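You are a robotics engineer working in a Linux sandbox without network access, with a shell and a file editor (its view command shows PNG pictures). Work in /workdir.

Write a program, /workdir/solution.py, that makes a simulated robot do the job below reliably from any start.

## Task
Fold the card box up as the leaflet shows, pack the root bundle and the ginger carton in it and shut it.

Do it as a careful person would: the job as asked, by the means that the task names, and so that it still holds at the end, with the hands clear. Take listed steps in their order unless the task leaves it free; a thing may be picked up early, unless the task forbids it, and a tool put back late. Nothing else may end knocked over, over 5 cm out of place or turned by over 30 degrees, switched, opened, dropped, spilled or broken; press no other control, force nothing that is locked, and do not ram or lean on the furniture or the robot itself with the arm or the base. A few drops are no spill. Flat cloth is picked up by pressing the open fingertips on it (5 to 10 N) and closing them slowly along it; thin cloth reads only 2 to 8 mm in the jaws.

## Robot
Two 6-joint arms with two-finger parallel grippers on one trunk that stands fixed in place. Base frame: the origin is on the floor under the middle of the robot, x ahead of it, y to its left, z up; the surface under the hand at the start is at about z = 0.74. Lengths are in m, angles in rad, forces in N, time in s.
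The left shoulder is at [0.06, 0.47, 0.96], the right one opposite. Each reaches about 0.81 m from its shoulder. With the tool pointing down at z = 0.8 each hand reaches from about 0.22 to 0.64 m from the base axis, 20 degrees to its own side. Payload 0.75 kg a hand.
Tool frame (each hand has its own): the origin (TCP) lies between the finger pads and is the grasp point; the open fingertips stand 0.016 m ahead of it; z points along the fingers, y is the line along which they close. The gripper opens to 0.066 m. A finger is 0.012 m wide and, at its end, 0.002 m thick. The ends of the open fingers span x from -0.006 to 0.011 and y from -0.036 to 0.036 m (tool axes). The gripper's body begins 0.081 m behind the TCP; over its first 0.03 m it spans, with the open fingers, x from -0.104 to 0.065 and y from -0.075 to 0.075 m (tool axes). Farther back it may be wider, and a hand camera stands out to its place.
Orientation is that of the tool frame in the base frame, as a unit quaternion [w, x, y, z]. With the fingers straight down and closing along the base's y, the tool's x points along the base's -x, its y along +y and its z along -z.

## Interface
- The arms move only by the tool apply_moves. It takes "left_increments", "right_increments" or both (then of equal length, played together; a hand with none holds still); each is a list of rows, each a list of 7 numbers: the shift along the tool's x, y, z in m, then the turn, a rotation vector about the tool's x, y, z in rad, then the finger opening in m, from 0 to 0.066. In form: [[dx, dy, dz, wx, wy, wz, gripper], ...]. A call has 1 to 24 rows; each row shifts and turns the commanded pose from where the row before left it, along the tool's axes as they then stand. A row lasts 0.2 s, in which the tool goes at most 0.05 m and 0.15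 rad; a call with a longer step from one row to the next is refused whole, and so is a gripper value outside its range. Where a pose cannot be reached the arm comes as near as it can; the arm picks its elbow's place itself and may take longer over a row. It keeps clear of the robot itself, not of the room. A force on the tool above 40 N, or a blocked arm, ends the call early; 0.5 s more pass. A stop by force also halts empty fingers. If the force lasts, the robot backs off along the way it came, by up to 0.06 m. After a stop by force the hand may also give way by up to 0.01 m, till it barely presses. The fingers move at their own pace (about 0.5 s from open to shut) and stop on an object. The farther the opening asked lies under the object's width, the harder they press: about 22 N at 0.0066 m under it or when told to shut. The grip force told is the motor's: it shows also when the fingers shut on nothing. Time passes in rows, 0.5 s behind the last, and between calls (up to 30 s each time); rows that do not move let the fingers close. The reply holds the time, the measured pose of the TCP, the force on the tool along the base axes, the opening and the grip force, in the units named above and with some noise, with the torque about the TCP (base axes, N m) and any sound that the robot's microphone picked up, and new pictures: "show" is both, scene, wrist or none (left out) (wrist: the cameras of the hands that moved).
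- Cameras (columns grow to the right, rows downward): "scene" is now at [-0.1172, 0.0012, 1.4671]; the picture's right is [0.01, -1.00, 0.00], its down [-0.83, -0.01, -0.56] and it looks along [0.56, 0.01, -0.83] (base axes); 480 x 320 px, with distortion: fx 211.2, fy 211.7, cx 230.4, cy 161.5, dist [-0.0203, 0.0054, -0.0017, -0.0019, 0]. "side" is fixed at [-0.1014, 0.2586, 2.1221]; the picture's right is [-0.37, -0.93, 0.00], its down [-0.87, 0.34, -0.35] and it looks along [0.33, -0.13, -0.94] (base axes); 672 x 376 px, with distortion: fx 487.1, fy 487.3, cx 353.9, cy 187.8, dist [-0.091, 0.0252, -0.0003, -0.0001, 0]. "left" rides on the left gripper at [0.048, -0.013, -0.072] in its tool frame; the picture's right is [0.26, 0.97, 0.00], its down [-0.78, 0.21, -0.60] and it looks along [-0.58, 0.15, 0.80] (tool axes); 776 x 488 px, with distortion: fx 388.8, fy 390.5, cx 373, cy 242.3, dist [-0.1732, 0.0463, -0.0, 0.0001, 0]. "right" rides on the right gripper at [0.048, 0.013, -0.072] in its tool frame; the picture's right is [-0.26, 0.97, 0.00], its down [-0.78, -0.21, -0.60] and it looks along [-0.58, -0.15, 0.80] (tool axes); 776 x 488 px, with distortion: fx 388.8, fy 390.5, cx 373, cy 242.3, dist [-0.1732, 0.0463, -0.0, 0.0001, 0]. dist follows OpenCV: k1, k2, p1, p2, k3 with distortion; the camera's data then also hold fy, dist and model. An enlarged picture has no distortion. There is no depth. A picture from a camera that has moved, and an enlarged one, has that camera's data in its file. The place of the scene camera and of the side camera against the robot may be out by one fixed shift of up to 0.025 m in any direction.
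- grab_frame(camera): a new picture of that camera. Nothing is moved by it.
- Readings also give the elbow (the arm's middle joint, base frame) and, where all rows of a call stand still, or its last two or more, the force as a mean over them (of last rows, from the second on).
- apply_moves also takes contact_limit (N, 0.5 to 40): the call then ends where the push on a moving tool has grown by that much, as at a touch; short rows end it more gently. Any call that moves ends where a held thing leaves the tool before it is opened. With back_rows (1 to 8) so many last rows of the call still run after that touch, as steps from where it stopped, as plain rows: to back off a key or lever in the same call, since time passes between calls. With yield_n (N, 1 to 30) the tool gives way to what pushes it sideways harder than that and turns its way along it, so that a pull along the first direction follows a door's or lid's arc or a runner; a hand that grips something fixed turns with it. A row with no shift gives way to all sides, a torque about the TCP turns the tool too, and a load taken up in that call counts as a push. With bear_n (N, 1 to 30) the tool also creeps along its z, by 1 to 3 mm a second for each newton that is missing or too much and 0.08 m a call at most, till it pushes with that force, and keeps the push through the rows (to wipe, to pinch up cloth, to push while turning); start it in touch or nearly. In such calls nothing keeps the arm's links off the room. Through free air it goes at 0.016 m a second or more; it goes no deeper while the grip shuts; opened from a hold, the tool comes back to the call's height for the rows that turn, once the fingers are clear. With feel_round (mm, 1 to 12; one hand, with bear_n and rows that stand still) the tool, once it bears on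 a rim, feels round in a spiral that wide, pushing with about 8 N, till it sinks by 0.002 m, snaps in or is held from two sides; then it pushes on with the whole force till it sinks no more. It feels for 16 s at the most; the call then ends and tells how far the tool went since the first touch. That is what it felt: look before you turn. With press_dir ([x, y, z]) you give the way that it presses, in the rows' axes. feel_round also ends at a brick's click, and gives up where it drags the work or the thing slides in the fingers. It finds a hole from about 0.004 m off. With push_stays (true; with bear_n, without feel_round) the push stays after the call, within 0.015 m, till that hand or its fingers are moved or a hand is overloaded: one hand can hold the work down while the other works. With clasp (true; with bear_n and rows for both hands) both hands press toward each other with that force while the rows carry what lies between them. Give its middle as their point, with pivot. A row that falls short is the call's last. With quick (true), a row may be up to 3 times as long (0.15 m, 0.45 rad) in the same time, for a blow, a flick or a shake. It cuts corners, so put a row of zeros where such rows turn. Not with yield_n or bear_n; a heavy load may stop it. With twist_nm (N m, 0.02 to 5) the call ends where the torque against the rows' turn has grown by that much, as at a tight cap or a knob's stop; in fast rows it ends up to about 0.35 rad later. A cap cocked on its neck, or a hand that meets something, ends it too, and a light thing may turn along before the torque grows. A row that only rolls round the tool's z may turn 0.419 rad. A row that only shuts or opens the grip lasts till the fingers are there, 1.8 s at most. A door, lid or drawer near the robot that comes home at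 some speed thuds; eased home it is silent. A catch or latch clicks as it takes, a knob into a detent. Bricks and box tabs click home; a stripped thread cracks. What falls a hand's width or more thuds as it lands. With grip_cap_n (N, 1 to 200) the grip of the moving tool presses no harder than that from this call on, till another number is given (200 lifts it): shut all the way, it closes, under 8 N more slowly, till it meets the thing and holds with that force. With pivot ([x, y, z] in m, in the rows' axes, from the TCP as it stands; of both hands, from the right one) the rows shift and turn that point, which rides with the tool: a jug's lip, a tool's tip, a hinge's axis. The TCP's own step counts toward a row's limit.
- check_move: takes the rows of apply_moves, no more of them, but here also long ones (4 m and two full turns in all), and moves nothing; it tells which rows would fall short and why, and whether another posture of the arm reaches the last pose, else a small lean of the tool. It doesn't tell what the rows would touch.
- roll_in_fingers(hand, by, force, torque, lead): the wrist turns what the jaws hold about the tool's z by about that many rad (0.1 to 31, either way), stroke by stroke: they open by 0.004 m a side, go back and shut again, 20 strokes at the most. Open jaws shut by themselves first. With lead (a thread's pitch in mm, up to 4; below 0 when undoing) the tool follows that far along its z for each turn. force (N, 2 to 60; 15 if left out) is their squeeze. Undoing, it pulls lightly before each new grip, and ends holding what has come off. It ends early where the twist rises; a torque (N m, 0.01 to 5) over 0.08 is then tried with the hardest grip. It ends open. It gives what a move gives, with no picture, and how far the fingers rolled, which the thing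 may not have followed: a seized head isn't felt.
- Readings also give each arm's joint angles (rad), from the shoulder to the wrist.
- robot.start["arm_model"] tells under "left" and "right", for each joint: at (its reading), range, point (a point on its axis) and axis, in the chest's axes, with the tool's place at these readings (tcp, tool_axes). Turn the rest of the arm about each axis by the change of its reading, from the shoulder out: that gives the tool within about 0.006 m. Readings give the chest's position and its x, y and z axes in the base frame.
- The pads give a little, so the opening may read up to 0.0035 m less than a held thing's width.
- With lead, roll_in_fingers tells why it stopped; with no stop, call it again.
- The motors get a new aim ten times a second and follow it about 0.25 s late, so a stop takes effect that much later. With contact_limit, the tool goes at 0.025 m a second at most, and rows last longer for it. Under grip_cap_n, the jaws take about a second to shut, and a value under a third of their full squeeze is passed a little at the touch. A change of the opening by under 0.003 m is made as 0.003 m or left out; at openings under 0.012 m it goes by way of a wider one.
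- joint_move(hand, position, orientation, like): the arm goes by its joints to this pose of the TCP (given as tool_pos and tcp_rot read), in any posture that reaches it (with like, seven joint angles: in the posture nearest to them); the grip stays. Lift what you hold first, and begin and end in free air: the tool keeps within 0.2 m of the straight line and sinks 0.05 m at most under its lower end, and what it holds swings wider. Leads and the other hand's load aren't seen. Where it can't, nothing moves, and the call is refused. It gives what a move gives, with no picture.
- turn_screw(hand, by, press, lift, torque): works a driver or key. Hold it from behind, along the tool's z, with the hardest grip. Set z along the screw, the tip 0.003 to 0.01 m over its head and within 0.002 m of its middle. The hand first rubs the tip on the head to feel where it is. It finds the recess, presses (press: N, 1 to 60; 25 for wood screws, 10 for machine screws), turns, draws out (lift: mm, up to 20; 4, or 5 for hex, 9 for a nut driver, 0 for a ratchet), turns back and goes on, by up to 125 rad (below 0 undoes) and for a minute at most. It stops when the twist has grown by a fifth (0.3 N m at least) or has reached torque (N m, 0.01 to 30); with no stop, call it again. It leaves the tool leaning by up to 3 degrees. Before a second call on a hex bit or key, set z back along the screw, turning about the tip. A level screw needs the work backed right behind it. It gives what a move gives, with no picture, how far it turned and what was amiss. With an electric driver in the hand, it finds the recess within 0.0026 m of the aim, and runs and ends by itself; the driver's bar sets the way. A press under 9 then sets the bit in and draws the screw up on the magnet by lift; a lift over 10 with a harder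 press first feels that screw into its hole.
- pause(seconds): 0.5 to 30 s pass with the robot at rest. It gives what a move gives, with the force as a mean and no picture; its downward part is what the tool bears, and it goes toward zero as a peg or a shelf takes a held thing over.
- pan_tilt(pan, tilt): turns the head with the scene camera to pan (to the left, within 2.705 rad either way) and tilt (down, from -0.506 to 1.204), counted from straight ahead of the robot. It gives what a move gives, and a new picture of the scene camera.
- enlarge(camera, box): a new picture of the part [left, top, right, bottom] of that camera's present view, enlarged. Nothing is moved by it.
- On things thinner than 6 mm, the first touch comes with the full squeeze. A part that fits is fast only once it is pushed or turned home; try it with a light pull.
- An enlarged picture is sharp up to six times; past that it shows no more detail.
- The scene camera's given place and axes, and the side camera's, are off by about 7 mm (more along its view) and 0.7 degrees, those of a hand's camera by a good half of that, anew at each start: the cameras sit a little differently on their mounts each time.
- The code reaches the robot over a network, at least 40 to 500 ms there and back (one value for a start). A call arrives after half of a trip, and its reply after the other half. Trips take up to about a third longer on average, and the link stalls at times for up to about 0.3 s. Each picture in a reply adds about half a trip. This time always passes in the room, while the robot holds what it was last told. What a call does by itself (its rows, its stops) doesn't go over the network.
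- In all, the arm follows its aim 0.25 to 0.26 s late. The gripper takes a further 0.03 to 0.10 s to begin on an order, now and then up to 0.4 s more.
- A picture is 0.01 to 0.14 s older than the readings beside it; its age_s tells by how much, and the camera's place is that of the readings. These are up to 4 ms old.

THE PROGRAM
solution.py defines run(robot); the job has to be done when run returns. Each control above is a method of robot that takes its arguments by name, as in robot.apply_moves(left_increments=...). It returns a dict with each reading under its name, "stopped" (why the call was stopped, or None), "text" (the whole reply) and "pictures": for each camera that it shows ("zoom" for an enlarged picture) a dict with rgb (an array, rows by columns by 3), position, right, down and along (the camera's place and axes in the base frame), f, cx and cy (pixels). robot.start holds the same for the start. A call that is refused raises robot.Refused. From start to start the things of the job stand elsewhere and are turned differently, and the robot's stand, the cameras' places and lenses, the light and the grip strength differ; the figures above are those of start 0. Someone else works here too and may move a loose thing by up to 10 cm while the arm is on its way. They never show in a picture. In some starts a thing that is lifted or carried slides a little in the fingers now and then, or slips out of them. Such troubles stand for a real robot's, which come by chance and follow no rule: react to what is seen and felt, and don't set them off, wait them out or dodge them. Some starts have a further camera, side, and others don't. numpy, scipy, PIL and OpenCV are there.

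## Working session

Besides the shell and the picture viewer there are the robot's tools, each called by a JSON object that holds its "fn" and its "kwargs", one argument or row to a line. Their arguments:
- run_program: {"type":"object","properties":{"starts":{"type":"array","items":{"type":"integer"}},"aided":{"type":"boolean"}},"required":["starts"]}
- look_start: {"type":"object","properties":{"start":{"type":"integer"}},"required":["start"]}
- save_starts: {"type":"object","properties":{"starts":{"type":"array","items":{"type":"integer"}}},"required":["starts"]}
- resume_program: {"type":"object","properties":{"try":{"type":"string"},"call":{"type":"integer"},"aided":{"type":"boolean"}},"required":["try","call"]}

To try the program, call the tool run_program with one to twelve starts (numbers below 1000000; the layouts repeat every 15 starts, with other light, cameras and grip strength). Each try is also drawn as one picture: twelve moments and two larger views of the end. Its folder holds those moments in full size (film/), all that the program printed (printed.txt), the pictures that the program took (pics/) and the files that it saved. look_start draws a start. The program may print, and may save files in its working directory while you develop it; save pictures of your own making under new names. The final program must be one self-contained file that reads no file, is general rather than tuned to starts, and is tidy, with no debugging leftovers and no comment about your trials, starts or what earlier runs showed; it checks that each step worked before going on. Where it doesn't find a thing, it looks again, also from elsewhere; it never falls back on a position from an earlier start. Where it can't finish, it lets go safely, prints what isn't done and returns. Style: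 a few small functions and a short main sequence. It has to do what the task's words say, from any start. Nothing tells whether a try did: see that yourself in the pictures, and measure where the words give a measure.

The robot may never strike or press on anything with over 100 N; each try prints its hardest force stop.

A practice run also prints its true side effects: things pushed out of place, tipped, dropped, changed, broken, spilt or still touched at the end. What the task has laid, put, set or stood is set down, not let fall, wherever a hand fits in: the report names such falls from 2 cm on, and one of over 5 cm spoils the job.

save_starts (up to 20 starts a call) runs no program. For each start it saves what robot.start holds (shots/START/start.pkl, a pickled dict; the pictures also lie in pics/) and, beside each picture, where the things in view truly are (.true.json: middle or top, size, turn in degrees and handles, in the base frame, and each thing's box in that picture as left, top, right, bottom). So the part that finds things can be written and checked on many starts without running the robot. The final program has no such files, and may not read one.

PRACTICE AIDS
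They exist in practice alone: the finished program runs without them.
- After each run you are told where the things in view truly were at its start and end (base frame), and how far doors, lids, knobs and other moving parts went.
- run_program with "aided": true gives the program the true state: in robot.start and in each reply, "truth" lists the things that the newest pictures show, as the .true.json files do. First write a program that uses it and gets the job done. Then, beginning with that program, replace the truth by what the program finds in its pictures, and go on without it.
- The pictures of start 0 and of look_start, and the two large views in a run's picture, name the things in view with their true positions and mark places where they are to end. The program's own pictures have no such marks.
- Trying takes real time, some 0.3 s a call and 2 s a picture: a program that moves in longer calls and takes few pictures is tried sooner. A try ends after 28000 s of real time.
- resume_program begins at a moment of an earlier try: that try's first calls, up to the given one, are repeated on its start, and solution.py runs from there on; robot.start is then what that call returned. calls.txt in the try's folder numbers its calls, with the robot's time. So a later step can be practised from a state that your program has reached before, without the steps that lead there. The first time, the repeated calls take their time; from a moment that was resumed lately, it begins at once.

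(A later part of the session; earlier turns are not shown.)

```bash
cd /workdir/dev; cat h_items.py h_lid.py e24.py e25.py dbg.py b.sh p.sh
```

```text
# ---------------------------------------------------------------- the two items

def grasp_axes(arm, point, yaw):
    """Upright tool axes with the jaws across an item, turned so that the wrist is farthest from its limits."""
    options = [attitude(np.degrees(yaw) + flip, 0, 0) for flip in (0, 180)]
    return min(options, key=lambda R: abs((lambda q: 9 if q is None else q[5])(arm.joints(point, R))))


def pick(rig, hand, item, height=0.010):
    point = vec(item[0], item[1], TABLE + height)
    come_down(rig, hand, point, grasp_axes(rig[hand], point, item[2]), OPEN)
    rig.set_grip(hand, 0.0, rows=2)
    note(rig, "picked w %.3f" % rig[hand].width)
    go_up(rig, hand, 0.07)


def put(rig, hand, point, R):
    come_down(rig, hand, point + UP * 0.003, R, 0.0)
    rig.move(hand, point, push=-UP * 2, rows=2)
    note(rig, "down w %.3f" % rig[hand].width)
    rig.set_grip(hand, min(rig[hand].width + 0.007, OPEN))
    go_up(rig, hand)


# ---------------------------------------------------------------- the lid

def raise_back(rig, hand, box, seconds=15):
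    """With the lower finger behind the lid, stand the back wall up and begin the lid's own crease."""
    def pose(t, force):
        back, lid = (np.interp(t, range(4), values) for values in ([3, 45, 89, 90], [0, 8, 10, 36]))
        bent, R = box.bent({"back": back, "lid": lid}), facing(box, 180, np.interp(t, [0, 2], [55, 52]), 90 * SIDE[hand])
        return low_finger(bent.at(0, 254, -1.5, "lid"), R), R, OPEN, bent.frame("lid")[0][:, 2] * force

    for first in range(3):
        rig.follow({hand: [pose(t, 1.5) for t in first + np.linspace(0, 1, 9)[1:]]})
        note(rig, "back", hand, box)
    wait(rig, seconds)
    rig.follow({hand: [pose(t, 0) for t in np.linspace(3, 1, 13)[1:]]})
    rig.move(hand, rig[hand].aim[0] + box.frame("base")[0][:, 1] * 0.04)


def shut_lid(rig, box):
    """Each hand takes a corner of the lid, one finger behind it and one on the wing, and swings it down."""
    def pose(hand, back, lid, x, inward, forward):
        k, bent = SIDE[hand], box.bent({"back": back, "lid": lid})
        heading, tilt, roll = (np.interp(back + lid, [60, 106, 117, 134, 164], values) for values in (
            [42, 28, 12, 10, 12], [28, 30, 38, 45, 50], [-12, 8, 33, 46, 55]))
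        R, axes = facing(box, k * (90 + heading), tilt, k * roll), bent.frame("lid")[0]
        opening = 0.0235 / abs(R[:, 1] @ axes[:, 2])
        if hand == "left" and DEBUG: print(back + lid, np.round(axes.T @ R[:, 1] * opening * 1000), np.round(rig[hand].joints(by_finger(bent.at(k * x, 232, 22, "lid"), R, axes[:, 2], opening), R), 2))
        return (by_finger(bent.at(k * x, 232, 22, "lid"), R, axes[:, 2], opening), R, opening,
                axes @ vec(-k * inward, 0, forward))

    back, lid = box.angles["back"], box.angles["lid"]
    stages = [(back - 4, lid, 125, 0, 0), (back - 4, lid, 87, 0, 0), (80, 26, 86, 0.5, 0.5), (88, 29, 71, 4, 0.5),
              (90, 44, 71, 4, 1), (90, 58, 71, 4, 1), (90, 74, 73, 3, 2)]
    for hand in HANDS:
        rig.travel(hand, *pose(hand, *stages[0])[:3])
    for a, b in zip(stages, stages[1:]):
        rig.follow({hand: [pose(hand, *stage) for stage in np.linspace(a, b, 9)[1:]] for hand in HANDS})
        for hand in HANDS: note(rig, "shut", hand, box)
        snap(rig, box.at(0, 40, 70), 60)
    rig.follow({hand: rig[hand].line(rig[hand].aim[0] + vec(0, 0.05 * SIDE[hand], 0.03), rows=4) for hand in HANDS})
    note(rig, "off")


def hand_at(box, s):
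    """The hand on whose side the box's + or - wall is."""
    return "left" if SIGN[s] * np.sin(box.pose[2]) > 0 else "right"


DEBUG = 0
def run(robot):
    rig=Rig(robot); box=Box(load(rig,'/workdir/runs/027_start8/sides.pkl')['pose']); box.angles.update({'side+':87,'side-':88})
    pick(rig,'left',vec(0.3545,0.3225,np.radians(-51))); put(rig,'left',vec(0.34,0.49,TABLE+0.01),attitude(0,0,0)); park(rig,'left'); tb(rig,box)
    hold=Hold(rig,'right',box,box.at(76.6+24,0,0,'side+'),facing(box,180,5),CARD)
    hold.carry(vec(0.335,0,-np.pi/2)); hold.let_go(); park(rig,'right'); tb(rig,box)
    for step in (ears,front,wings,flap,back,pack,shut):
        step(rig,box)
        for h in HANDS: park(rig,h)
        tb(rig,box); save(rig,step.__name__,pose=box.pose,angles=box.angles)
def ears(rig,box):
    for e,spot,(hd,tilt,roll),T in (('back ear',(15,-68),(110,19,120),(18,12)),('front ear',(40,118),(90,27,90),(3,3))):
        for s,t in zip('+-',T):
            h=HAND_AT[s]; watch(box,e+s,'side'+s); k=SIGN[s]
            press_on(rig,other(h),box.at(-k*spot[0],spot[1],1.5),facing(box,-k*hd,tilt,k*roll))
            fold_ear(rig,h,box,e+s,t); box.angles[e+s]=88
            step_back(rig,h); step_back(rig,other(h))
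def front(rig,box):
    watch(box,'side+')
    hold=Hold(rig,'right',box,box.at(76.6+24,0,0,'side+'),facing(box,180,13),CARD)
    hold.carry(vec(0.36,0.06,-np.pi)); hold.carry(pitch=-4)
    R=facing(box,0,48,90)
    come_down(rig,'left',low_finger(box.at(0,-192,-1.5),R,0.032)+UP*0.002,R,0.032)
    rig.move('left',low_finger(box.at(0,-168,-1.5),R,0.032)+UP*0.001); note(rig,'under','left',box)
    hold.carry(); hold.let_go(); watch(box,'inner','front')
    press_on(rig,'right',box.at(3,18,1.5),facing(box,155,23,-30))
    raise_front(rig,'left',box)
    go_up(rig,'right',0.08); park(rig,'right')
    roll_over(rig,'left',box); box.angles.update(front=90,top=82,inner=98)
def wings(rig,box):
    goal=vec(0.485,0,np.pi/2)
    for s,h in (('-','right'),('+','left')):
        o=other(h); k=SIGN[s]; t='+-'[s=='+']; watch(box,'side'+t,'wing'+s)
        hold=Hold(rig,o,box,box.at(-k*100.6,30,0,'side'+t),facing(box,180,12),CARD)
        if goal is not None: hold.carry(goal); goal=None
        hold.carry(pitch=5)
        sc=Scoop(rig,h,box,'wing'+s,0.0403,90*k); sc.under_lifted()
        hold.carry(); hold.let_go()
        press_on(rig,o,box.at(0,205,1.5),facing(box,-90*k,27,90*SIDE[o])); note(rig,'held',o,box)
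        sc.fold(112,2); box.angles['wing'+s]=57
        step_back(rig,h); step_back(rig,o)
def flap(rig,box):
    watch(box,'side+','flap')
    hold=Hold(rig,'left',box,box.at(100.6,30,0,'side+'),facing(box,180,12),CARD)
    hold.carry(vec(0.35,0.17,np.pi)); hold.carry(pitch=5)
    sc=Scoop(rig,'right',box,'flap',0.0397,180); sc.under_lifted()
    hold.carry(); hold.let_go()
    press_on(rig,'left',box.at(0,160,1.5),facing(box,0,20,120)); note(rig,'held','left',box)
    sc.fold(150,20); box.angles['flap']=95
    step_back(rig,'right'); step_back(rig,'left')
def back(rig,box):
    watch(box,'side+')
    hold=Hold(rig,'left',box,box.at(100.6,28,0,'side+'),facing(box,180,8),CARD)
    hold.carry(vec(0.36,0.09,np.pi)); hold.carry(pitch=4.5)
    Scoop(rig,'right',box,'flap',0.0,180).under_lifted()
    hold.carry(); hold.let_go()
    press_on(rig,'left',box.at(76.6,-30,48),facing(box,0,38,90)); note(rig,'held','left',box)
    raise_back(rig,'right',box); box.angles.update(back=52,lid=16)
    step_back(rig,'right'); step_back(rig,'left')
def pack(rig,box):
    assert box.angles['back']>35
    hold=Hold(rig,'left',box,box.at(100.6,-10,0,'side+'),facing(box,0,0,180),CARD)
    hold.carry(vec(0.36,0,np.pi/2)); hold.let_go(); step_back(rig,'left'); watch(box)
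    for h,item,x in (('left',vec(0.338,0.4875,0),31),('right',vec(0.3875,-0.4325,np.radians(77)),-30)):
        pick(rig,h,item); put(rig,h,box.at(x,2,11.5),facing(box,0,0,180)); park(rig,h)
    snap(rig,box.at(0,20,30),60)
def shut(rig,box):
    watch(None); shut_lid(rig,box)
    park(rig,'left'); snap(rig,box.at(0,20,30),60)
    press_on(rig,'right',box.bent(dict(back=90,lid=92)).at(0,240,-1.5,'lid'),facing(box,-90,25,-90),6); note(rig,'pressed','right',box)
    wait(rig,20); go_up(rig,'right'); park(rig,'right'); note(rig,'free'); snap(rig,box.at(0,20,30),60)
    wait(rig,30)
def run(robot):
    rig=Rig(robot); d=load(rig,'/workdir/runs/043_start8/pack.pkl'); box=Box(d['pose'],d['angles']); box.angles.update(back=45,lid=18)
    hold=Hold(rig,'left',box,box.at(100.6,-10,0,'side+'),facing(box,180,0),CARD)
    hold.carry(vec(0.39,-0.03,np.pi/2)); hold.let_go(); step_back(rig,'left'); tb(rig,box); save(rig,'ready',pose=box.pose,angles=box.angles)
    shut(rig,box)
def shut(rig,box):
    watch(None); shut_lid(rig,box)
    park(rig,'left'); snap(rig,box.at(0,20,30),60)
    press_on(rig,'right',box.bent(dict(back=90,lid=92)).at(0,240,-1.5,'lid'),facing(box,-70,25,-90),6); note(rig,'pressed','right',box)
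    wait(rig,20); go_up(rig,'right'); park(rig,'right'); note(rig,'free'); snap(rig,box.at(0,20,30),60)
    wait(rig,30); truth(rig)


import pickle, os
np.set_printoptions(precision=4, suppress=True, linewidth=170)
def ncalls(rig): return getattr(rig,'n',0)
_call=Rig.call
def _counted(self,control,**a):
    r=_call(self,control,**a); self.n=ncalls(self)+1
    for l in r['text'].split('\n'):
        if not l.startswith(('left','right','time_s','chest','head','stops so far','stopped')) and 'f, cx and cy' not in l and l.strip() not in ('','taken'): print('   TEXT',self.n,l[:260])
    return r
Rig.call=_counted
def save(rig,name,**extra):
    st=dict(arms={h:a.__dict__ for h,a in rig.arms.items()},extra=extra,n=ncalls(rig),scene=getattr(rig,'scene',None))
    pickle.dump(st,open(name+'.pkl','wb')); print('CHECKPOINT',name,'call',ncalls(rig))
def load(rig,f):
    st=pickle.load(open(f,'rb')); rig.n=st['n']; rig.scene=st.get('scene')
    for h in HANDS: rig[h].halted=False; rig[h].__dict__.update(st['arms'][h])
    return st['extra']
def show(rig,h,tag=''):
    a=rig[h]; p,R=a.pose()
    print(tag,h[0],'#%d'%ncalls(rig),'aim',np.round(a.aim[0]*1000,1),'err',np.round((p-a.aim[0])*1000,1),'rot',np.round(np.degrees(rotvec(R@a.aim[1].T)),1),'F',a.force,'w',a.width)
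def short(n): return ''.join(w[0] for w in n[9:].split()) if n[9:]!='lid' else 'lid'
def truth(rig,tag='',cam='scene'):
    r=rig.call('grab_frame',camera=cam); T=r.get('truth',[])
    print(tag,'#%d'%ncalls(rig),'t',r.get('time_s'),{short(t['name']):t['now'] for t in T if 'now' in t and abs(t['now'])>0.4},[(t['centre'],t['yaw'],t['tilt']) for t in T if t['name']=='card box'])
def snap(rig,P,half=40,cam='scene'):
    if not hasattr(rig,'cams'): rig.cams={}
    if cam not in rig.cams: rig.cams[cam]=View(rig.call('grab_frame',camera=cam)['pictures'][cam])
    u,v=rig.cams[cam].project(np.array(P))
    return rig.call('enlarge',camera=cam,box=[float(u-half),float(v-half/1.5),float(u+half),float(v+half/1.5)])['pictures']['zoom']
def ang(rig):
    T=rig.reply.get('truth',[])
    old=rig.__dict__.setdefault('old',{}); new={short(t['name']):t['now'] for t in T if 'now' in t and abs(t['now']-old.get(short(t['name']),0))>0.7}
    old.update(new); return ' '.join('%s=%.0f'%kv for kv in new.items())
def showb(rig,h,pose,tag='',off=(0,0,0)):
    a=rig[h]; p,R=a.pose(); p=p+R@np.array(off); q=a.aim[0]+a.aim[1]@np.array(off)
    loc=lambda p: np.round(about(2,-pose[2])@(p-vec(pose[0],pose[1],TABLE))*1000,1)
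    print(tag,h[0],'#%d'%ncalls(rig),'aim',loc(q),'at',loc(p),'F',np.round(about(2,-pose[2])@a.force),'w',a.width,ang(rig))

def boxpose(rig):
    T=rig.call('grab_frame',camera='scene').get('truth',[])
    d={t['name']:t for t in T}
    return [(t['centre'],t['yaw']) for t in T if t['name']=='card box']
def watch(box,*skip): pass
def note(rig,tag='',h=None,box=None):
    s=''
    if h:
        a=rig[h]; e=(a.pose()[0]-a.aim[0])*1000; B=about(2,-box.pose[2])
        s='%s err %s F %s w %.1f'%(h[0],np.round(B@e,1),np.round(B@a.force),a.width*1000)
    print(tag,'#%d'%ncalls(rig),s,ang(rig))
def look(rig,cam='side'): rig.call('grab_frame',camera=cam)
def zoom(rig,h,P,half=65):
    a=rig[h]; pos,ax=camera_pose(h,a.q,a.errors)
    if not hasattr(rig,'hp'): rig.hp={}
    if h not in rig.hp: rig.hp[h]=rig.call('grab_frame',camera=h)['pictures'][h]
    u,v=View(rig.hp[h],pos,ax).project(np.array(P))
    return rig.call('enlarge',camera=h,box=[float(u-half),float(v-half/1.6),float(u+half),float(v+half/1.6)])['pictures']['zoom']
NAMES={'right side':'side+','left side':'side-','right front ear':'front ear+','left front ear':'front ear-','right back ear':'back ear+','left back ear':'back ear-','front wall':'front','wall top':'top','inner wall':'inner','back wall':'back','lid':'lid','lid flap':'flap','right lid wing':'wing+','left lid wing':'wing-'}
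def tb(rig,box,off=(-0.0015,-0.0005)):
    "true box"
    T=rig.call('grab_frame',camera='scene').get('truth',[])
    for t in T:
        if t['name']=='card box': box.pose=vec(t['centre'][0]+off[0],t['centre'][1]+off[1],np.radians(t['yaw'])); tilt=t['tilt']
        if t['name'][9:] in NAMES: box.angles[NAMES[t['name'][9:]]]=t['now']
    print('BOX #%d'%ncalls(rig),box.pose.round(3),' '.join('%s=%.0f'%(k.replace('front ','f').replace('back ','b'),v) for k,v in box.angles.items() if abs(v)>0.5))
#!/bin/bash
cd /workdir; cat dev/[a-h]_*.py dev/dbg.py dev/$1.py > solution.py; python3 -m py_compile solution.py
#!/bin/bash
cat $(ls -d /workdir/runs/* | tail -1)/printed.txt
```

```bash
cd /workdir/dev; cat c_vis.py f_place.py e9.py e13.py e17.py
```

```text
# ---------------------------------------------------------------- cameras

class View:
    """A picture with its camera's pose and lens."""

    def __init__(self, picture, position=None, axes=None):
        self.picture = picture
        self.rgb = picture["rgb"]
        self.position = np.array(picture["position"]) if position is None else position
        self.axes = np.stack([picture[k] for k in ("right", "down", "along")], 1) if axes is None else axes
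        self.focal = vec(picture["f"], picture.get("fy", picture["f"]))
        self.centre = vec(picture["cx"], picture["cy"])
        self.dist = np.array(picture.get("dist", np.zeros(5)), float)

    def moved(self, x):
        return View(self.picture, self.position + x[:3], turn(x[3:6]) @ self.axes)

    def project(self, points):
        d = (points - self.position) @ self.axes
        x, y = np.clip(d[..., :2] / np.maximum(d[..., 2:], 1e-3), -2, 2).T
        k1, k2, p1, p2, k3 = self.dist
        r2 = x * x + y * y
        gain = 1 + r2 * (k1 + r2 * (k2 + r2 * k3))
        bent = np.stack([x * gain + 2 * p1 * x * y + p2 * (r2 + 2 * x * x),
                         y * gain + 2 * p2 * x * y + p1 * (r2 + 2 * y * y)]).T
        return bent * self.focal + self.centre

    def on_plane(self, pixels, z):
        K = np.array([[self.focal[0], 0, self.centre[0]], [0, self.focal[1], self.centre[1]], [0, 0, 1]])
        flat = cv2.undistortPointsIter(np.array(pixels, float).reshape(-1, 1, 2), K, self.dist, None, None,
                                       (cv2.TERM_CRITERIA_COUNT, 30, 0)).reshape(-1, 2)
        rays = np.c_[flat, np.ones(len(flat))] @ self.axes.T
        return self.position + rays * (z - self.position[2]) / rays[:, 2:]

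    def card_or_table(self):
        """+1 where the picture shows brown card, -1 where it shows the blue table, else 0."""
        rgb = cv2.GaussianBlur(self.rgb.astype(np.float32), (0, 0), 0.8)
        r, g, b = rgb.transpose(2, 0, 1)
        warm = (r - b) / (r + g + b + 30)
        return ((warm > 0.05) & (r > 1.02 * g) & (r > 45)).astype(np.float32) - ((warm < -0.035) & (b > 45))

    def card_level(self):
        rgb = self.rgb.astype(np.float32)
        return cv2.GaussianBlur(rgb[..., 0] - 0.6 * rgb[..., 2], (0, 0), 0.7)


def sample(image, pixels):
    return ndimage.map_coordinates(image, [pixels[..., 1], pixels[..., 0]], order=1)


# ---------------------------------------------------------------- the flat blank

HALF_OUTLINE = [
    (0, -178.3), (24, -178.3), (26, -181.4), (58, -181.4), (60, -178.3), (71.1, -178.3), (74.1, -131.3),
    (74.1, -126.2), (78, -126.2), (78, -82), (76.5, -74.4), (80.1, -74.4), (80.1, -134), (113, -134), (123, -114),
    (123, -74.4), (124.6, -74.4), (124.6, 74.4), (122.8, 74.4), (122.8, 108.7), (112.8, 128.8), (79.8, 128.8),
    (79.8, 74.4), (76.7, 74.4), (76.7, 125.8), (73.2, 125.8), (73.2, 131.5), (80, 133), (88, 138), (96, 147),
    (104, 159), (112.3, 175), (112.3, 245.7), (73.2, 260.9), (73.2, 268.5), (67.3, 268.5), (55.8, 307.5), (0, 307.5)]
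OUTLINE = np.array(HALF_OUTLINE + [(-x, y) for x, y in HALF_OUTLINE[-2:0:-1]]) / 1000
SLOTS = [np.array([(s * 24, -72.6), (s * 24, -68.2), (s * 60, -68.2), (s * 60, -72.6)][::s]) / 1000 for s in (1, -1)]


def edge_points(polygons, step=0.004):
    """Points along the edges of flat polygons, and the outward normals there."""
    points, normals = [], []
    for polygon in polygons:
        for a, b in zip(polygon, np.roll(polygon, -1, 0)):
            length = np.linalg.norm(b - a)
            if length >= 0.008:
                d = (b - a) / length
                for t in np.linspace(0.002, length - 0.002, int((length - 0.004) / step) + 2)[1:-1]:
                    points.append([*(a + d * t), 0.0])
                    normals.append([d[1], -d[0], 0.0])
    return np.array(points), np.array(normals)


EDGE, EDGE_NORMAL = edge_points([OUTLINE] + SLOTS)
EDGE_IS_OUTER = np.array([cv2.pointPolygonTest(np.float32(OUTLINE * 1000), tuple(p[:2] * 1000), True) < -6
                          for p in EDGE + EDGE_NORMAL * 0.01])


def placed(pose, points, z=TABLE):
    """Points of the box's own frame in the base frame, for a box pose (x, y, yaw)."""
    return np.asarray(points) @ about(2, pose[2]).T + vec(pose[0], pose[1], z)


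def find_blank(view):
    """Search the whole table for the flat blank; returns its pose and how well it matches."""
    cell = 0.004
    xs, ys = np.arange(-0.25, 1.15, cell), np.arange(-0.9, 0.9, cell)
    grid = np.stack(np.broadcast_arrays(xs[:, None], ys[None], TABLE + CARD), -1)
    top = sample(view.card_or_table(), view.project(grid)) * ((xs > 0.08) & (xs < 0.85))[:, None]
    best, half = (-1, None), 85
    for yaw in np.radians(np.arange(-180, 180, 3)):
        shape = np.zeros((2 * half + 1,) * 2, np.uint8)
        corners = (OUTLINE @ about(2, yaw)[:2, :2].T / cell + half)[:, ::-1]
        cv2.fillPoly(shape, [np.int32(np.round(corners * 8))], 1, shift=3)
        template = 2.0 * shape - cv2.dilate(shape, np.ones((9, 9))) - 0.7 * cv2.erode(shape, np.ones((9, 9)))
        score = cv2.matchTemplate(np.float32(top), np.float32(template), cv2.TM_CCORR) / np.abs(template).sum()
        i, j = np.unravel_index(score.argmax(), score.shape)
        if score[i, j] > best[0]:
            best = score[i, j], vec(xs[i + half], ys[j + half], yaw)
    return best[1], best[0]


def nearest_edges(level, usable, pixels, outward, reach):
    """Where the card's level drops most steeply along each outward line, and whether that is a clear edge."""
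    steps = np.arange(-reach - 1, reach + 1.01, 0.5)
    lines = pixels[:, None] + outward[:, None] * steps[:, None]
    profile = sample(level, lines)
    drop = profile[:, :-2] - profile[:, 2:]
    k, i = np.clip(drop.argmax(1), 1, drop.shape[1] - 2), np.arange(len(pixels))
    a, b, c = drop[i, k - 1], drop[i, k], drop[i, k + 1]
    offset = steps[k + 1] + 0.5 * np.clip(0.5 * (a - c) / np.minimum(a - 2 * b + c, -1e-6), -1, 1)
    return pixels + outward * offset[:, None], (b > 7) & (sample(usable, lines).min(1) > 0.99)


def fit_outline(view, projector, x, spread, usable, coarse=True):
    """Fit parameters x, by which projector(x, points) draws the flat blank, to its outline in a picture."""
    start, colours, level = x.copy(), view.card_or_table() * usable, view.card_level()
    rim, out = EDGE[EDGE_IS_OUTER][::2], EDGE_NORMAL[EDGE_IS_OUTER][::2]
    scale = view.focal[0] / np.linalg.norm(view.position - vec(0.4, 0, TABLE))
    for width in (0.012, 0.005) if coarse else ():
        blurred = cv2.GaussianBlur(colours, (0, 0), min(max(width * scale * 0.7, 1), 1000 * width))
        probes, sign = np.r_[rim - out * width, rim + out * width], np.repeat([1, -1], len(rim))
        x = least_squares(lambda x: np.r_[1 - sample(blurred, projector(x, probes)) * sign, (x - start) / spread],
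                          x, x_scale=spread, max_nfev=30).x
    for reach in (8, 4, 2.5):
        pixels = projector(x, EDGE)
        along = unit(projector(x, EDGE + np.cross(EDGE_NORMAL, UP) * 0.001) - pixels + 1e-9)
        outward = np.c_[along[:, 1], -along[:, 0]]
        outward *= np.sign(((projector(x, EDGE + EDGE_NORMAL * 0.001) - pixels) * outward).sum(1))[:, None]
        found, good = nearest_edges(level, usable, pixels, outward, reach)
        good &= EDGE_IS_OUTER | (reach < 5)
        fit = least_squares(lambda x: np.r_[((projector(x, EDGE[good]) - found[good]) * outward[good]).sum(1),
                                            0.3 * (x - start) / spread],
                            x, loss="cauchy", f_scale=reach / 4, x_scale=spread)
        x = fit.x
    return x, int((np.abs(fit.fun[:-len(x)]) < 0.8).sum()), fit.jac


def not_fingers(view):
    """Mask of a hand camera's picture without the dark fingers."""
    dark = np.uint8(cv2.GaussianBlur(view.rgb, (0, 0), 1.5).max(2) < 55)
    return 1 - np.float32(cv2.dilate(cv2.morphologyEx(dark, cv2.MORPH_OPEN, np.ones((11, 11))), np.ones((9, 9))))


def locate_camera(view, pose, usable, search=0.0):
    """Find a camera's true pose from the blank that it sees."""
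    def projector(x, points):
        return view.moved(x).project(placed(pose, points, TABLE + CARD))

    x = np.zeros(6)
    if search:
        blurred = cv2.GaussianBlur(view.card_or_table() * usable, (0, 0), 12)
        rim, out = EDGE[EDGE_IS_OUTER][::2], EDGE_NORMAL[EDGE_IS_OUTER][::2]
        probes, sign = np.r_[rim - out * 0.012, rim + out * 0.012], np.repeat([1, -1], len(rim))
        swings = np.arange(-search, search + 0.01, 0.03)
        guesses = [np.r_[0, 0, 0, view.axes @ vec(a, b, c)] for a in swings for b in swings for c in (-0.06, 0, 0.06)]
        x = max(guesses, key=lambda x: sample(blurred, projector(x, probes)) @ sign)
    x, count, weight = fit_outline(view, projector, x, np.repeat([0.02, 0.1], 3), usable)
    return view.moved(x), count, np.linalg.cholesky(weight.T @ weight).T


# ---------------------------------------------------------------- calibration

ERROR_SPREAD = np.r_[np.radians([1.0, 1.0, 1.0, 2.0, 2.0, 3.0]), [0.006] * 3, [0.005] * 3, np.radians([0.5] * 5)]


def camera_mount(hand):
    """A hand camera's nominal place and axes in the tool frame."""
    s = SIDE[hand]
    right = unit(vec(0.2559 * s, 0.9667, 0))
    along = unit(vec(-0.597 * right[1], 0.597 * right[0], 0.8024))
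    return vec(0.0482, -0.0129 * s, -0.072), np.stack([right, np.cross(along, right), along], 1)


def camera_pose(hand, q, errors):
    p, R = true_tcp(hand, q, errors)
    place, axes = camera_mount(hand)
    return p + R @ (place + errors[9:12]), R @ turn(errors[12:15]) @ axes


def hand_view(rig, hand):
    """A new picture of a hand's camera with its calibrated pose, and the joint readings that belong to it."""
    view = View(rig.call("grab_frame", camera=hand)["pictures"][hand])
    place, axes = camera_mount(hand)
    R = Rotation.from_matrix(view.axes @ axes.T).as_matrix()
    q = inverse(hand, view.position - R @ place, R, rig[hand].q)
    q = rig[hand].q if q is None else q
    return View(view.picture, *camera_pose(hand, q, rig[hand].errors)), q


def solve_errors(rig, sights, pose):
    """Fit both arms' errors and the blank's pose to the camera poses found from the blank."""
    spread = np.r_[0.03, 0.03, 0.05, ERROR_SPREAD, ERROR_SPREAD]

    def misfit(x):
        errors, yaw = dict(zip(HANDS, x[3:].reshape(2, -1))), about(2, x[2])
        out = [np.r_[x[:3] - pose, x[3:]] / spread]
        for hand, q, position, axes, weight in sights:
            p, R = camera_pose(hand, q, errors[hand])
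            out.append(weight @ np.r_[yaw.T @ (p - vec(x[0], x[1], 0)) - position, rotvec(yaw.T @ R @ axes.T)])
        return np.concatenate(out)

    fit = least_squares(misfit, np.r_[pose, rig["left"].errors, rig["right"].errors], x_scale=spread, loss="soft_l1",
                        f_scale=2.0, max_nfev=15)
    rig["left"].errors, rig["right"].errors = fit.x[3:].reshape(2, -1)
    return fit.x[:3], np.abs(fit.fun[len(spread):]).reshape(-1, 6).max(1)


def sight(rig, hand, pose):
    """One calibration picture: joint readings, and the camera's pose in the blank's frame with its weight."""
    view, q = hand_view(rig, hand)
    view, count, weight = locate_camera(view, pose, not_fingers(view), search=0.12)
    if count < 90:
        return None
    back = about(2, -pose[2])
    rotate = np.kron(np.eye(2), back)
    cover = rotate @ np.linalg.inv(weight.T @ weight) @ rotate.T * 0.25 + np.diag(np.repeat([3e-4, 1e-3], 3) ** 2)
    return (hand, q, back @ (view.position - vec(pose[0], pose[1], 0)), back @ view.axes,
            np.linalg.cholesky(np.linalg.inv(cover)).T)


def park(rig, hand):
    place = vec(0.27, 0.5 * SIDE[hand], 1.02)
    if np.linalg.norm(rig[hand].pose()[0] - place) > 0.03:
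        rig.travel(hand, place, attitude(0, 0, 0))


def look_pose(arm, target, heading, tilt, roll, distance):
    """A hand pose from which its camera looks at a target past the open fingers."""
    R = attitude(heading, tilt, roll)
    place, axes = camera_mount(arm.hand)
    return target - R @ axes @ unit(vec(0, -0.15, 1)) * distance + R @ (vec(0, 0, TIP) - place), R


CALIBRATION_LOOKS = [(50, 5, 0), (55, 5, 90), (60, 30, 160), (95, 40, 90), (10, 35, 100), (10, 30, -80), (60, 0, -100),
                     (100, 25, -60)]


def calibrate(rig, pose):
    sights = []
    for hand in HANDS:
        s, arm = SIDE[hand], rig[hand]
        target = placed(pose, vec(0, 0.04, 0))
        target[:2] = np.clip(target[:2], [0.36, -0.1], [0.45, 0.1])
        for heading, tilt, roll in CALIBRATION_LOOKS:
            tip, R = look_pose(arm, target, -s * heading, tilt, s * roll, 0.27)
            tip[:] = np.clip(tip[0], 0.27, 0.45), tip[1], max(tip[2], 0.86)
            for _ in range(20):
                q = arm.joints(tip, R)
                if in_range(q, 0.1) and q[2] > 0.7:
                    break
                tip[1] += s * 0.015
            else:
                continue
            rig.jump(hand, tip, R)
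            seen = sight(rig, hand, pose)
            if seen:
                sights.append(seen)
                pose, misses = solve_errors(rig, sights, pose)
        park(rig, hand)
    print("calibration", len(sights), np.round(misses, 1))
    view = View(rig.call("grab_frame", camera="scene")["pictures"]["scene"])
    view = locate_camera(view, pose, np.ones(view.rgb.shape[:2], np.float32), search=0.03)[0]
    rig.scene = view.position, view.axes
    return pose


# ---------------------------------------------------------------- bringing the blank to the work place

WORK_POSE = vec(0.36, -0.01, -np.pi / 2)
DRAG_SPOTS = [vec(s * x, y, 0) / 1000 for s in (1, -1) for x, y in
              ((50, -155), (100, -105), (105, -45), (105, 45), (100, 100), (95, 210), (40, 285), (40, 0), (40, 190))]
HAND_CORNERS = np.array([(x, s * y, -d) for s in (1, -1) for x, y, d in (
    (22, 75, 88), (-22, 75, 88), (72, 34, 82), (72, 34, 127), (-112, 30, 108), (-112, 30, 160))]) / 1000


def scene_view(rig):
    view = View(rig.call("grab_frame", camera="scene")["pictures"]["scene"])
    return View(view.picture, *rig.scene)


def fit_blank(view, pose, usable=None):
    usable = np.ones(view.rgb.shape[:2], np.float32) if usable is None else usable
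    return fit_outline(view, lambda x, points: view.project(placed(x, points, TABLE + CARD)), pose,
                       vec(0.02, 0.02, 0.1), usable)[:2]


def look_for_blank(rig):
    for hand in HANDS:
        park(rig, hand)
    view = scene_view(rig)
    return fit_blank(view, find_blank(view)[0])[0]


def low_corner(R):
    """How far the lowest corner of the closed fingertips lies under their middle."""
    return np.abs(R[2]) @ vec(0.007, 0.002, 0.0018)


def reach_of(hand, point):
    return np.linalg.norm((point - shoulder(hand))[..., :2], axis=-1)


def poking(hand, point):
    """Tool axes for a fingertip at a point: upright close by, leaning out where the arm would be stretched."""
    x, y, _ = point - shoulder(hand)
    return attitude(np.degrees(np.arctan2(y, x)), np.clip((np.hypot(x, y) - 0.45) * 270, 0, 30), 0)


def room_for(tip, R):
    """Whether a hand keeps clear of the robot's own stand and of the far left, where the leaflet is."""
    x, y, z = (tip + HAND_CORNERS @ R.T).T
    return not np.any((x < 0.186) & (z < 0.845) | (y > 0.12) & (x > 0.55 - 0.17 * y))


def drag_tracks(pose, goal):
    """Tracks for a fingertip of each hand that take the blank as far towards a pose as they can.
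    Where no two can be found, or it needs no turning, one fingertip draws it nearer."""
    options = []
    for part, turning in ((1.05, 1), (0.7, 1), (0.45, 1), (0.25, 1), (1.1, 0), (0.6, 0)):
        change = part * vec(*(goal - pose)[:2], turning * wrap(goal[2] - pose[2]))
        steps = int(np.linalg.norm(change * [1, 1, 0.25]) / 0.01) + 2
        tracks = np.stack([placed(pose + change * t, DRAG_SPOTS, TABLE + CARD) for t in np.linspace(0, 1, steps)], 1)
        usable = {hand: [(t, reach_of(hand, t).max()) for t in tracks if 0.3 < reach_of(hand, t).min()
                         and reach_of(hand, t).max() < 0.58 and all(room_for(p, poking(hand, p)) for p in t)]
                  for hand in HANDS}
        if not turning:
            bonus = 2 if abs(wrap(goal[2] - pose[2])) < 0.07 else -2
            options += [(bonus + part - far, {hand: t}) for hand in HANDS for t, far in usable[hand]]
        for (left, far), (right, farther) in itertools.product(*usable.values()) if turning else ():
            apart = np.linalg.norm(left[0] - right[0])
            if apart > 0.24 and (left - right)[:, 1].min() > 0.14:
                options.append((part + apart - far - farther, {"left": left, "right": right}))
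    if not options:
        raise Failed("the blank is out of reach")
    return max(options, key=lambda option: option[0])[1]


def drag(rig, tracks):
    """Press the closed fingertips on the card and draw it along the table."""
    paths = {}
    for hand, track in tracks.items():
        poses = [(p, poking(hand, p)) for p in [track[0]] * 2 + list(track)]
        paths[hand] = [(p + UP * low_corner(R), R, 0.0, -UP * 5) for p, R in poses]
        come_down(rig, hand, paths[hand][0][0] + UP * 0.005, paths[hand][0][1], 0.0)
    rig.follow(paths)
    rig.follow({hand: rig[hand].line(rig[hand].aim[0] + UP * 0.08) for hand in tracks})


def place_blank(rig, pose):
    for _ in range(10):
        if np.linalg.norm((WORK_POSE - pose)[:2]) < 0.012 and abs(wrap(WORK_POSE[2] - pose[2])) < 0.07:
            return pose
        tracks = drag_tracks(pose, WORK_POSE)
        print("drag", {h: np.round(t[[0, -1], :2], 3).tolist() for h, t in tracks.items()})
        drag(rig, tracks)
        pose = look_for_blank(rig)
        print("blank at", pose)
    raise Failed("the blank could not be brought to the work place")
def run(robot):
    rig=Rig(robot)
    for h in HANDS: park(rig,h)
    view=View(rig.call('grab_frame',camera='scene')['pictures']['scene'])
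    pose=calibrate(rig,find_blank(view)[0]); print(pose); truth(rig)
    save(rig,'cal',pose=pose)
    pose=place_blank(rig,pose); truth(rig)
    save(rig,'placed',pose=pose)
def run(robot):
    rig=Rig(robot); pose=load(rig,'/workdir/runs/016_start8/cal.pkl')['pose']
    pose=place_blank(rig,pose); truth(rig)
    save(rig,'placed',pose=pose)
    sides(rig,Box(pose))
def sides(rig,box):
    watch(box)
    for s in '+-':
        h=HAND_AT[s]; nip_up(rig,h,box,'side'+s,SIGN[s]*0.045,0.048,across(box,h,0,90)); park(rig,h)
    box.pose=fit_blank(scene_view(rig),box.pose)[0]; print(box.pose); truth(rig)
    save(rig,'nipped',pose=box.pose)
    for s in '+-':
        h=HAND_AT[s]; watch(box,'side'+s)
        press_on(rig,other(h),box.at(-SIGN[s]*5,0,1.5),across(box,other(h),27,90))
        scoop_over(rig,h,box,'side'+s,0,0.048,across(box,h,50,90),143,30); box.angles['side'+s]=88
        park(rig,h); go_up(rig,other(h),0.11); park(rig,other(h))
    park(rig,'right'); truth(rig)
    save(rig,'sides',pose=box.pose)
def run(robot):
    rig=Rig(robot); box=Box(load(rig,'/workdir/runs/027_start8/nipped.pkl')['pose'])
    pick(rig,'left',vec(0.3545,0.3225,np.radians(-51))); put(rig,'left',vec(0.34,0.49,0)); park(rig,'left')
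    for s,a,t in (('+',148,25),('-',155,25)):
        h=HAND_AT[s]; watch(box,'side'+s)
        press_on(rig,other(h),box.at(-SIGN[s]*5,0,1.5),across(box,other(h),27,90))
        scoop_over(rig,h,box,'side'+s,0,0.048,-90*SIDE[h],a,t); box.angles['side'+s]=88; assert rig.old[h[0]+'s']>75
        park(rig,h); go_up(rig,other(h),0.11); park(rig,other(h))
    tb(rig,box); save(rig,'sides',pose=box.pose,angles=box.angles)
    for s in '+-':
        h=HAND_AT[s]
        for e,end in (('front ear',-1),('back ear',1)):
            watch(box,e+s,'side'+s); box.angles[e+s]=-18
            press_on(rig,other(h),box.at(-SIGN[s]*12,-end*38,1.5),across(box,other(h),26,-end*90))
            start_ear(rig,h,box,e+s,90*end)
            fold_ear(rig,h,box,e+s,across(box,h,10,90*end)); box.angles[e+s]=85; assert rig.old[h[0]+e[0]+'e']>65; step_back(rig,h); go_up(rig,other(h),0.11)
        park(rig,h); park(rig,other(h)); tb(rig,box)
    save(rig,'ears',pose=box.pose,angles=box.angles)
    front(rig,box)
def front(rig,box):
    watch(box,'side+')
    hold=Hold(rig,'right',box,box.at(76.6+24,0,0,'side+'),facing(box,180,13),CARD)
    hold.carry(vec(0.36,0.06,-np.pi)); hold.carry(pitch=-4); truth(rig)
    R=facing(box,0,48,90)
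    come_down(rig,'left',low_finger(box.at(0,-192,-1.5),R,0.032)+UP*0.002,R,0.032)
    rig.move('left',low_finger(box.at(0,-168,-1.5),R,0.032)+UP*0.001); note(rig,'under','left',box)
    hold.carry(); hold.let_go(); watch(box,'inner','front')
    press_on(rig,'right',box.at(3,18,1.5),facing(box,155,23,-30)); truth(rig)
    save(rig,'under',pose=box.pose,angles=box.angles)
    front2(rig,box)
def front2(rig,box):
    raise_front(rig,'left',box); snap(rig,box.at(0,-50,20),50)
    go_up(rig,'right',0.08); park(rig,'right')
    roll_over(rig,'left',box); snap(rig,box.at(0,-50,20),50)
    rig.set_grip('left',0.04); note(rig,'open'); go_up(rig,'left',0.12)
    for h in HANDS: park(rig,h)
    truth(rig); snap(rig,box.at(0,-50,20),50)
    save(rig,'front',pose=box.pose,angles=box.angles)
```

```bash
cd /workdir; ls runs | tail -5; ls runs/044_start8 runs/044_start8/pics | head -60; cat runs/044_start8/printed.txt; cat dev/dry.py
```

```text
040_start8
041_start8
042_start8
043_start8
044_start8
runs/044_start8:
calls.txt
film
film.png
pics
printed.txt
ready.pkl
solution.py

runs/044_start8/pics:
464_scene.json
464_scene.png
473_scene.json
473_scene.png
477_scene.json
477_scene.png
478_zoom.json
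478_zoom.png
480_zoom.json
480_zoom.png
482_zoom.json
482_zoom.png
484_zoom.json
484_zoom.png
486_zoom.json
486_zoom.png
488_zoom.json
488_zoom.png
491_zoom.json
491_zoom.png
499_zoom.json
499_zoom.png
502_scene.json
502_scene.png
pinched #414 l err [-0.3  0.8  0.5] F [2. 1. 6.] w 1.9 rs=90 rbe=88 iw=99 wt=80 fw=90 bw=45 lfe=90 lbe=88 ls=89 rlw=56 lid=17 llw=52
carried #415 l err [0.5 1.4 0.7] F [19. 17.  4.] w 1.9 
BOX #420 [ 0.388 -0.03   1.553] front=90 top=80 inner=99 back=45 lid=17 flap=96 side+=90 fear+=88 bear+=88 wing+=56 side-=88 fear-=90 bear-=88 wing-=52
CHECKPOINT ready call 420
shut #423 l err [ 0.6  0.7 -1.2] F [17.  4.  1.] w 29.9 llw=54 rlw=57 lf=96
shut #423 r err [ 0.1 -2.5  1. ] F [-15.   2.  -0.] w 30.3 
shut #426 l err [ 1.4  2.5 -0.3] F [12. 12. -1.] w 29.8 lid=25 lbe=89 bw=82
shut #426 r err [-1.3 -0.7  0.7] F [-11.  10.  -1.] w 30.1 
shut #428 l err [-3.9  3.9  0.8] F [11. 14.  1.] w 29.8 llw=53 lid=32 rbe=90 lbe=90 bw=90
shut #428 r err [2.3 1.8 0.6] F [-9. 13.  3.] w 30.1 
shut #430 l err [-4.5  4.1  2. ] F [1. 2. 7.] w 29.6 llw=52 rlw=54 lid=46
shut #430 r err [3.3 0.7 1.2] F [-8. 13.  4.] w 29.9 
shut #432 l err [-5.9  1.1  8.5] F [ 8. 11.  9.] w 29.2 llw=34 rlw=35 lid=55 rs=89 rbe=106 lbe=103 bw=91
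shut #432 r err [ 4.1 -1.4  6.7] F [-9. 12.  9.] w 29.8 
shut #434 l err [-5.3 -0.5 14.3] F [ 7.  5. 20.] w 31.3 llw=9 rlw=9 lid=73 rbe=105 lbe=104
shut #434 r err [ 3.6 -5.  16.2] F [-4.  3. 19.] w 31.5 
off #436  rlw=19 lid=65 rbe=90 llw=19 bw=90 lbe=90
pressed #441 r err [ -4.3   1.8 -12.3] F [ 4. -6.  5.] w 0.0 rlw=29 lbe=88 llw=27 lid=36 bw=48
free #445  rbe=88
 #448 t None {'rlw': 28.7, 'lf': 95.7, 'lid': 35.5, 'rbe': 88.5, 'rs': 88.6, 'bw': 47.6, 'llw': 27.4, 'lbe': 88.2, 'wt': 80.0} [([0.366, 0.204, 0.741], 67.0, 0)]
# offline dry run: python3 dry.py eN  -> reach / clearance report
import sys,glob,pickle
for f in sorted(glob.glob('/workdir/dev/[a-h]_*.py'))+['/workdir/dev/dbg.py']: exec(compile(open(f).read(),f,'exec'))
from scipy.spatial import cKDTree
def boxpts(x,y,d,st=6):
    g=np.stack(np.meshgrid(*[np.linspace(a,b,int((b-a)/st)+2) for a,b in (x,y,d)],indexing='ij'),-1)
    m=np.zeros(g.shape[:3],bool); m[[0,-1]]=m[:,[0,-1]]=m[:,:,[0,-1]]=True
    return g[m]
PARTS=dict(rail=boxpts((-22,22),(-75,75),(88,120)),cam=boxpts((30,72),(-34,34),(82,127)),brk=boxpts((-112,-25),(-30,30),(108,160)),body=boxpts((-30,30),(-35,35),(97,230)))
def cloud(h,q,e,w):
    p,R=true_tcp(h,q,e); tip=p+R[:,2]*TIP; out={}
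    for s in (1,-1):
        out['f%+d'%s]=np.array([(x,s*y,d) for d in np.arange(0,89,4) for y in np.linspace(w*500+d*.14,w*500+2+d*.424,4) for x in np.linspace(-1,1,5)*min(6+d*.344,30)])
    out.update(PARTS); out={k:(v*[1,1,-1]/1000)@R.T+tip for k,v in out.items()}
    el,wr=chain(h,q+e[:6])[:2]; a=unit(wr-el); u=unit(np.cross(a,UP)); v=np.cross(a,u)
    out['fore']=np.array([el+(wr-el)*t+0.035*(np.cos(k)*u+np.sin(k)*v) for t in np.linspace(0,1.05,20) for k in np.arange(0,6.28,.5)])
    return out
def panelpts(n):
    P=np.float32(PANELS[n][3]); lo,hi=P.min(0),P.max(0)
    return np.array([(x,y,0) for x in np.linspace(lo[0],hi[0],int((hi[0]-lo[0])/3)+2) for y in np.linspace(lo[1],hi[1],int((hi[1]-lo[1])/3)+2) if cv2.pointPolygonTest(P,(x,y),True)>-0.1])/1000
PP={n:panelpts(n) for n in PANELS}
DRY=dict(box=None,tag='',verbose=True)
def clearance(rig):
    C={h:cloud(h,rig[h].q,rig[h].errors,rig[h].width) for h in HANDS}; r={}
    A=[(k,v) for k,v in C['right'].items()]; lab=np.concatenate([[k]*len(v) for k,v in A]); T=cKDTree(np.vstack([v for k,v in A]))
    for k,v in C['left'].items():
        d,i=T.query(v,distance_upper_bound=0.04); j=d.argmin()
        if d[j]<0.02: r['L%s-R%s'%(k,lab[i[j]])]=d[j]
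    b=DRY['box']; BP={}
    if b is not None:
        for n in PANELS:
            R,p=b.frame(n); v=PP[n]@R.T+p
            if v[:,2].max()>TABLE+0.008: BP[n]=cKDTree(v)
    for h in HANDS:
        for k,v in C[h].items():
            if k[0]!='f' or k=='fore':
                if v[:,2].min()-TABLE<0.012: r[h[0]+k+'-table']=v[:,2].min()-TABLE
            d=np.maximum(v[:,0]-0.176,v[:,2]-0.833).min()
            if d<0.015: r[h[0]+k+'-slab']=d
            d=np.maximum(0.52-v[:,0],np.maximum(0.16-v[:,1],v[:,2]-1.01)).min()
            if d<0.01: r[h[0]+k+'-leaf']=d
            for n,T in BP.items():
                d=T.query(v,distance_upper_bound=0.02)[0].min()-0.0015
                if d<(0.002 if k[:2] in('f+','f-') else 0.008) and not (n in DRY.get('skip',()) and k[:2] in('f+','f-')): r[h[0]+k+'-'+n]=d
        q=rig[h].q; m=np.minimum(q-JOINT_RANGE[:,0],JOINT_RANGE[:,1]-q)
        if m.min()<0.12: r[h[0]+'q%d'%(m.argmin()+1)]=m.min()/10
        sp=np.linalg.norm(chain(h,q)[1]-shoulder(h))
        if sp>0.585: r[h[0]+'span']=0.6039-sp
        if abs(q[4])<0.25: r[h[0]+'q5sing']=abs(q[4])/10
    return r
def report(kind,rs):
    m={}
    for r in rs:
        for k,v in r.items(): m[k]=min(m.get(k,1),v)
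    if m and DRY['verbose']: print('   %s %s:'%(kind,sys._getframe(2).f_code.co_name+'<'+sys._getframe(3).f_code.co_name),' '.join('%s=%.0f'%(k,v*1000) for k,v in m.items()))
def _jump(self,hand,tip,R):
    arm=self[hand]; q=arm.joints(np.array(tip),R)
    if q is None: raise Failed('jump %s %s'%(hand,tip))
    q0=arm.q.copy(); rs=[]
    for t in np.linspace(0,1,10)[1:]: arm.q=q0+(q-q0)*t; rs.append(clearance(self))
    arm.aim=(np.array(tip,float),R); arm.push=np.zeros(3); arm.halted=False; report('jump '+hand[0],rs)
def _follow(self,paths,**o):
    n=max(map(len,paths.values())); rs=[]
    for i in range(n):
        for h,path in paths.items():
            tip,R,g,push=path[min(i,len(path)-1)]; a=self[h]; q=a.joints(tip,R,a.q)
            if q is None: raise Failed('reach %s %s'%(h,tip))
            if np.abs(q-a.q).max()>0.6: print('   JOINT JUMP',h,np.round(q-a.q,2))
            a.q=q; a.aim=(tip,R); a.grip=g; a.push=push
            a.width=g if 'grip_cap_n' not in o else a.width
        if i%2==0 or i==n-1: rs.append(clearance(self))
    report('move '+''.join(h[0] for h in paths),rs); return True
def _sg(self,h,g,rows=1,**o): self[h].grip=g; self[h].width=g
import collections
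Rig.old=collections.defaultdict(lambda:90)
Rig.set_grip=_sg; Rig.jump=_jump; Rig.follow=_follow
Rig.call=lambda self,c,**a: dict(text='',stopped=None,truth=[])
def truth(*a,**k): pass
def snap(*a,**k): pass
def save(*a,**k): pass
def note(rig,tag='',*a,**k): print(tag) if tag else None
def look(*a,**k): pass
def tb(*a,**k): pass
def zoom(rig,h,P,half=0):
    pos,ax=camera_pose(h,rig[h].q,rig[h].errors); d=(P-pos)@ax; DRY.setdefault("z",0) or print("cam",pos,"px",d[:2]/d[2]*390,"dist",d[2]); DRY["z"]=1
def watch(box,*skip): DRY['box']=box; DRY['skip']=skip
class Rb: start=pickle.load(open('/workdir/shots/0/start.pkl','rb'))
if __name__=='__main__':
    exec(open('/workdir/dev/%s.py'%sys.argv[1]).read()); run(Rb())
```

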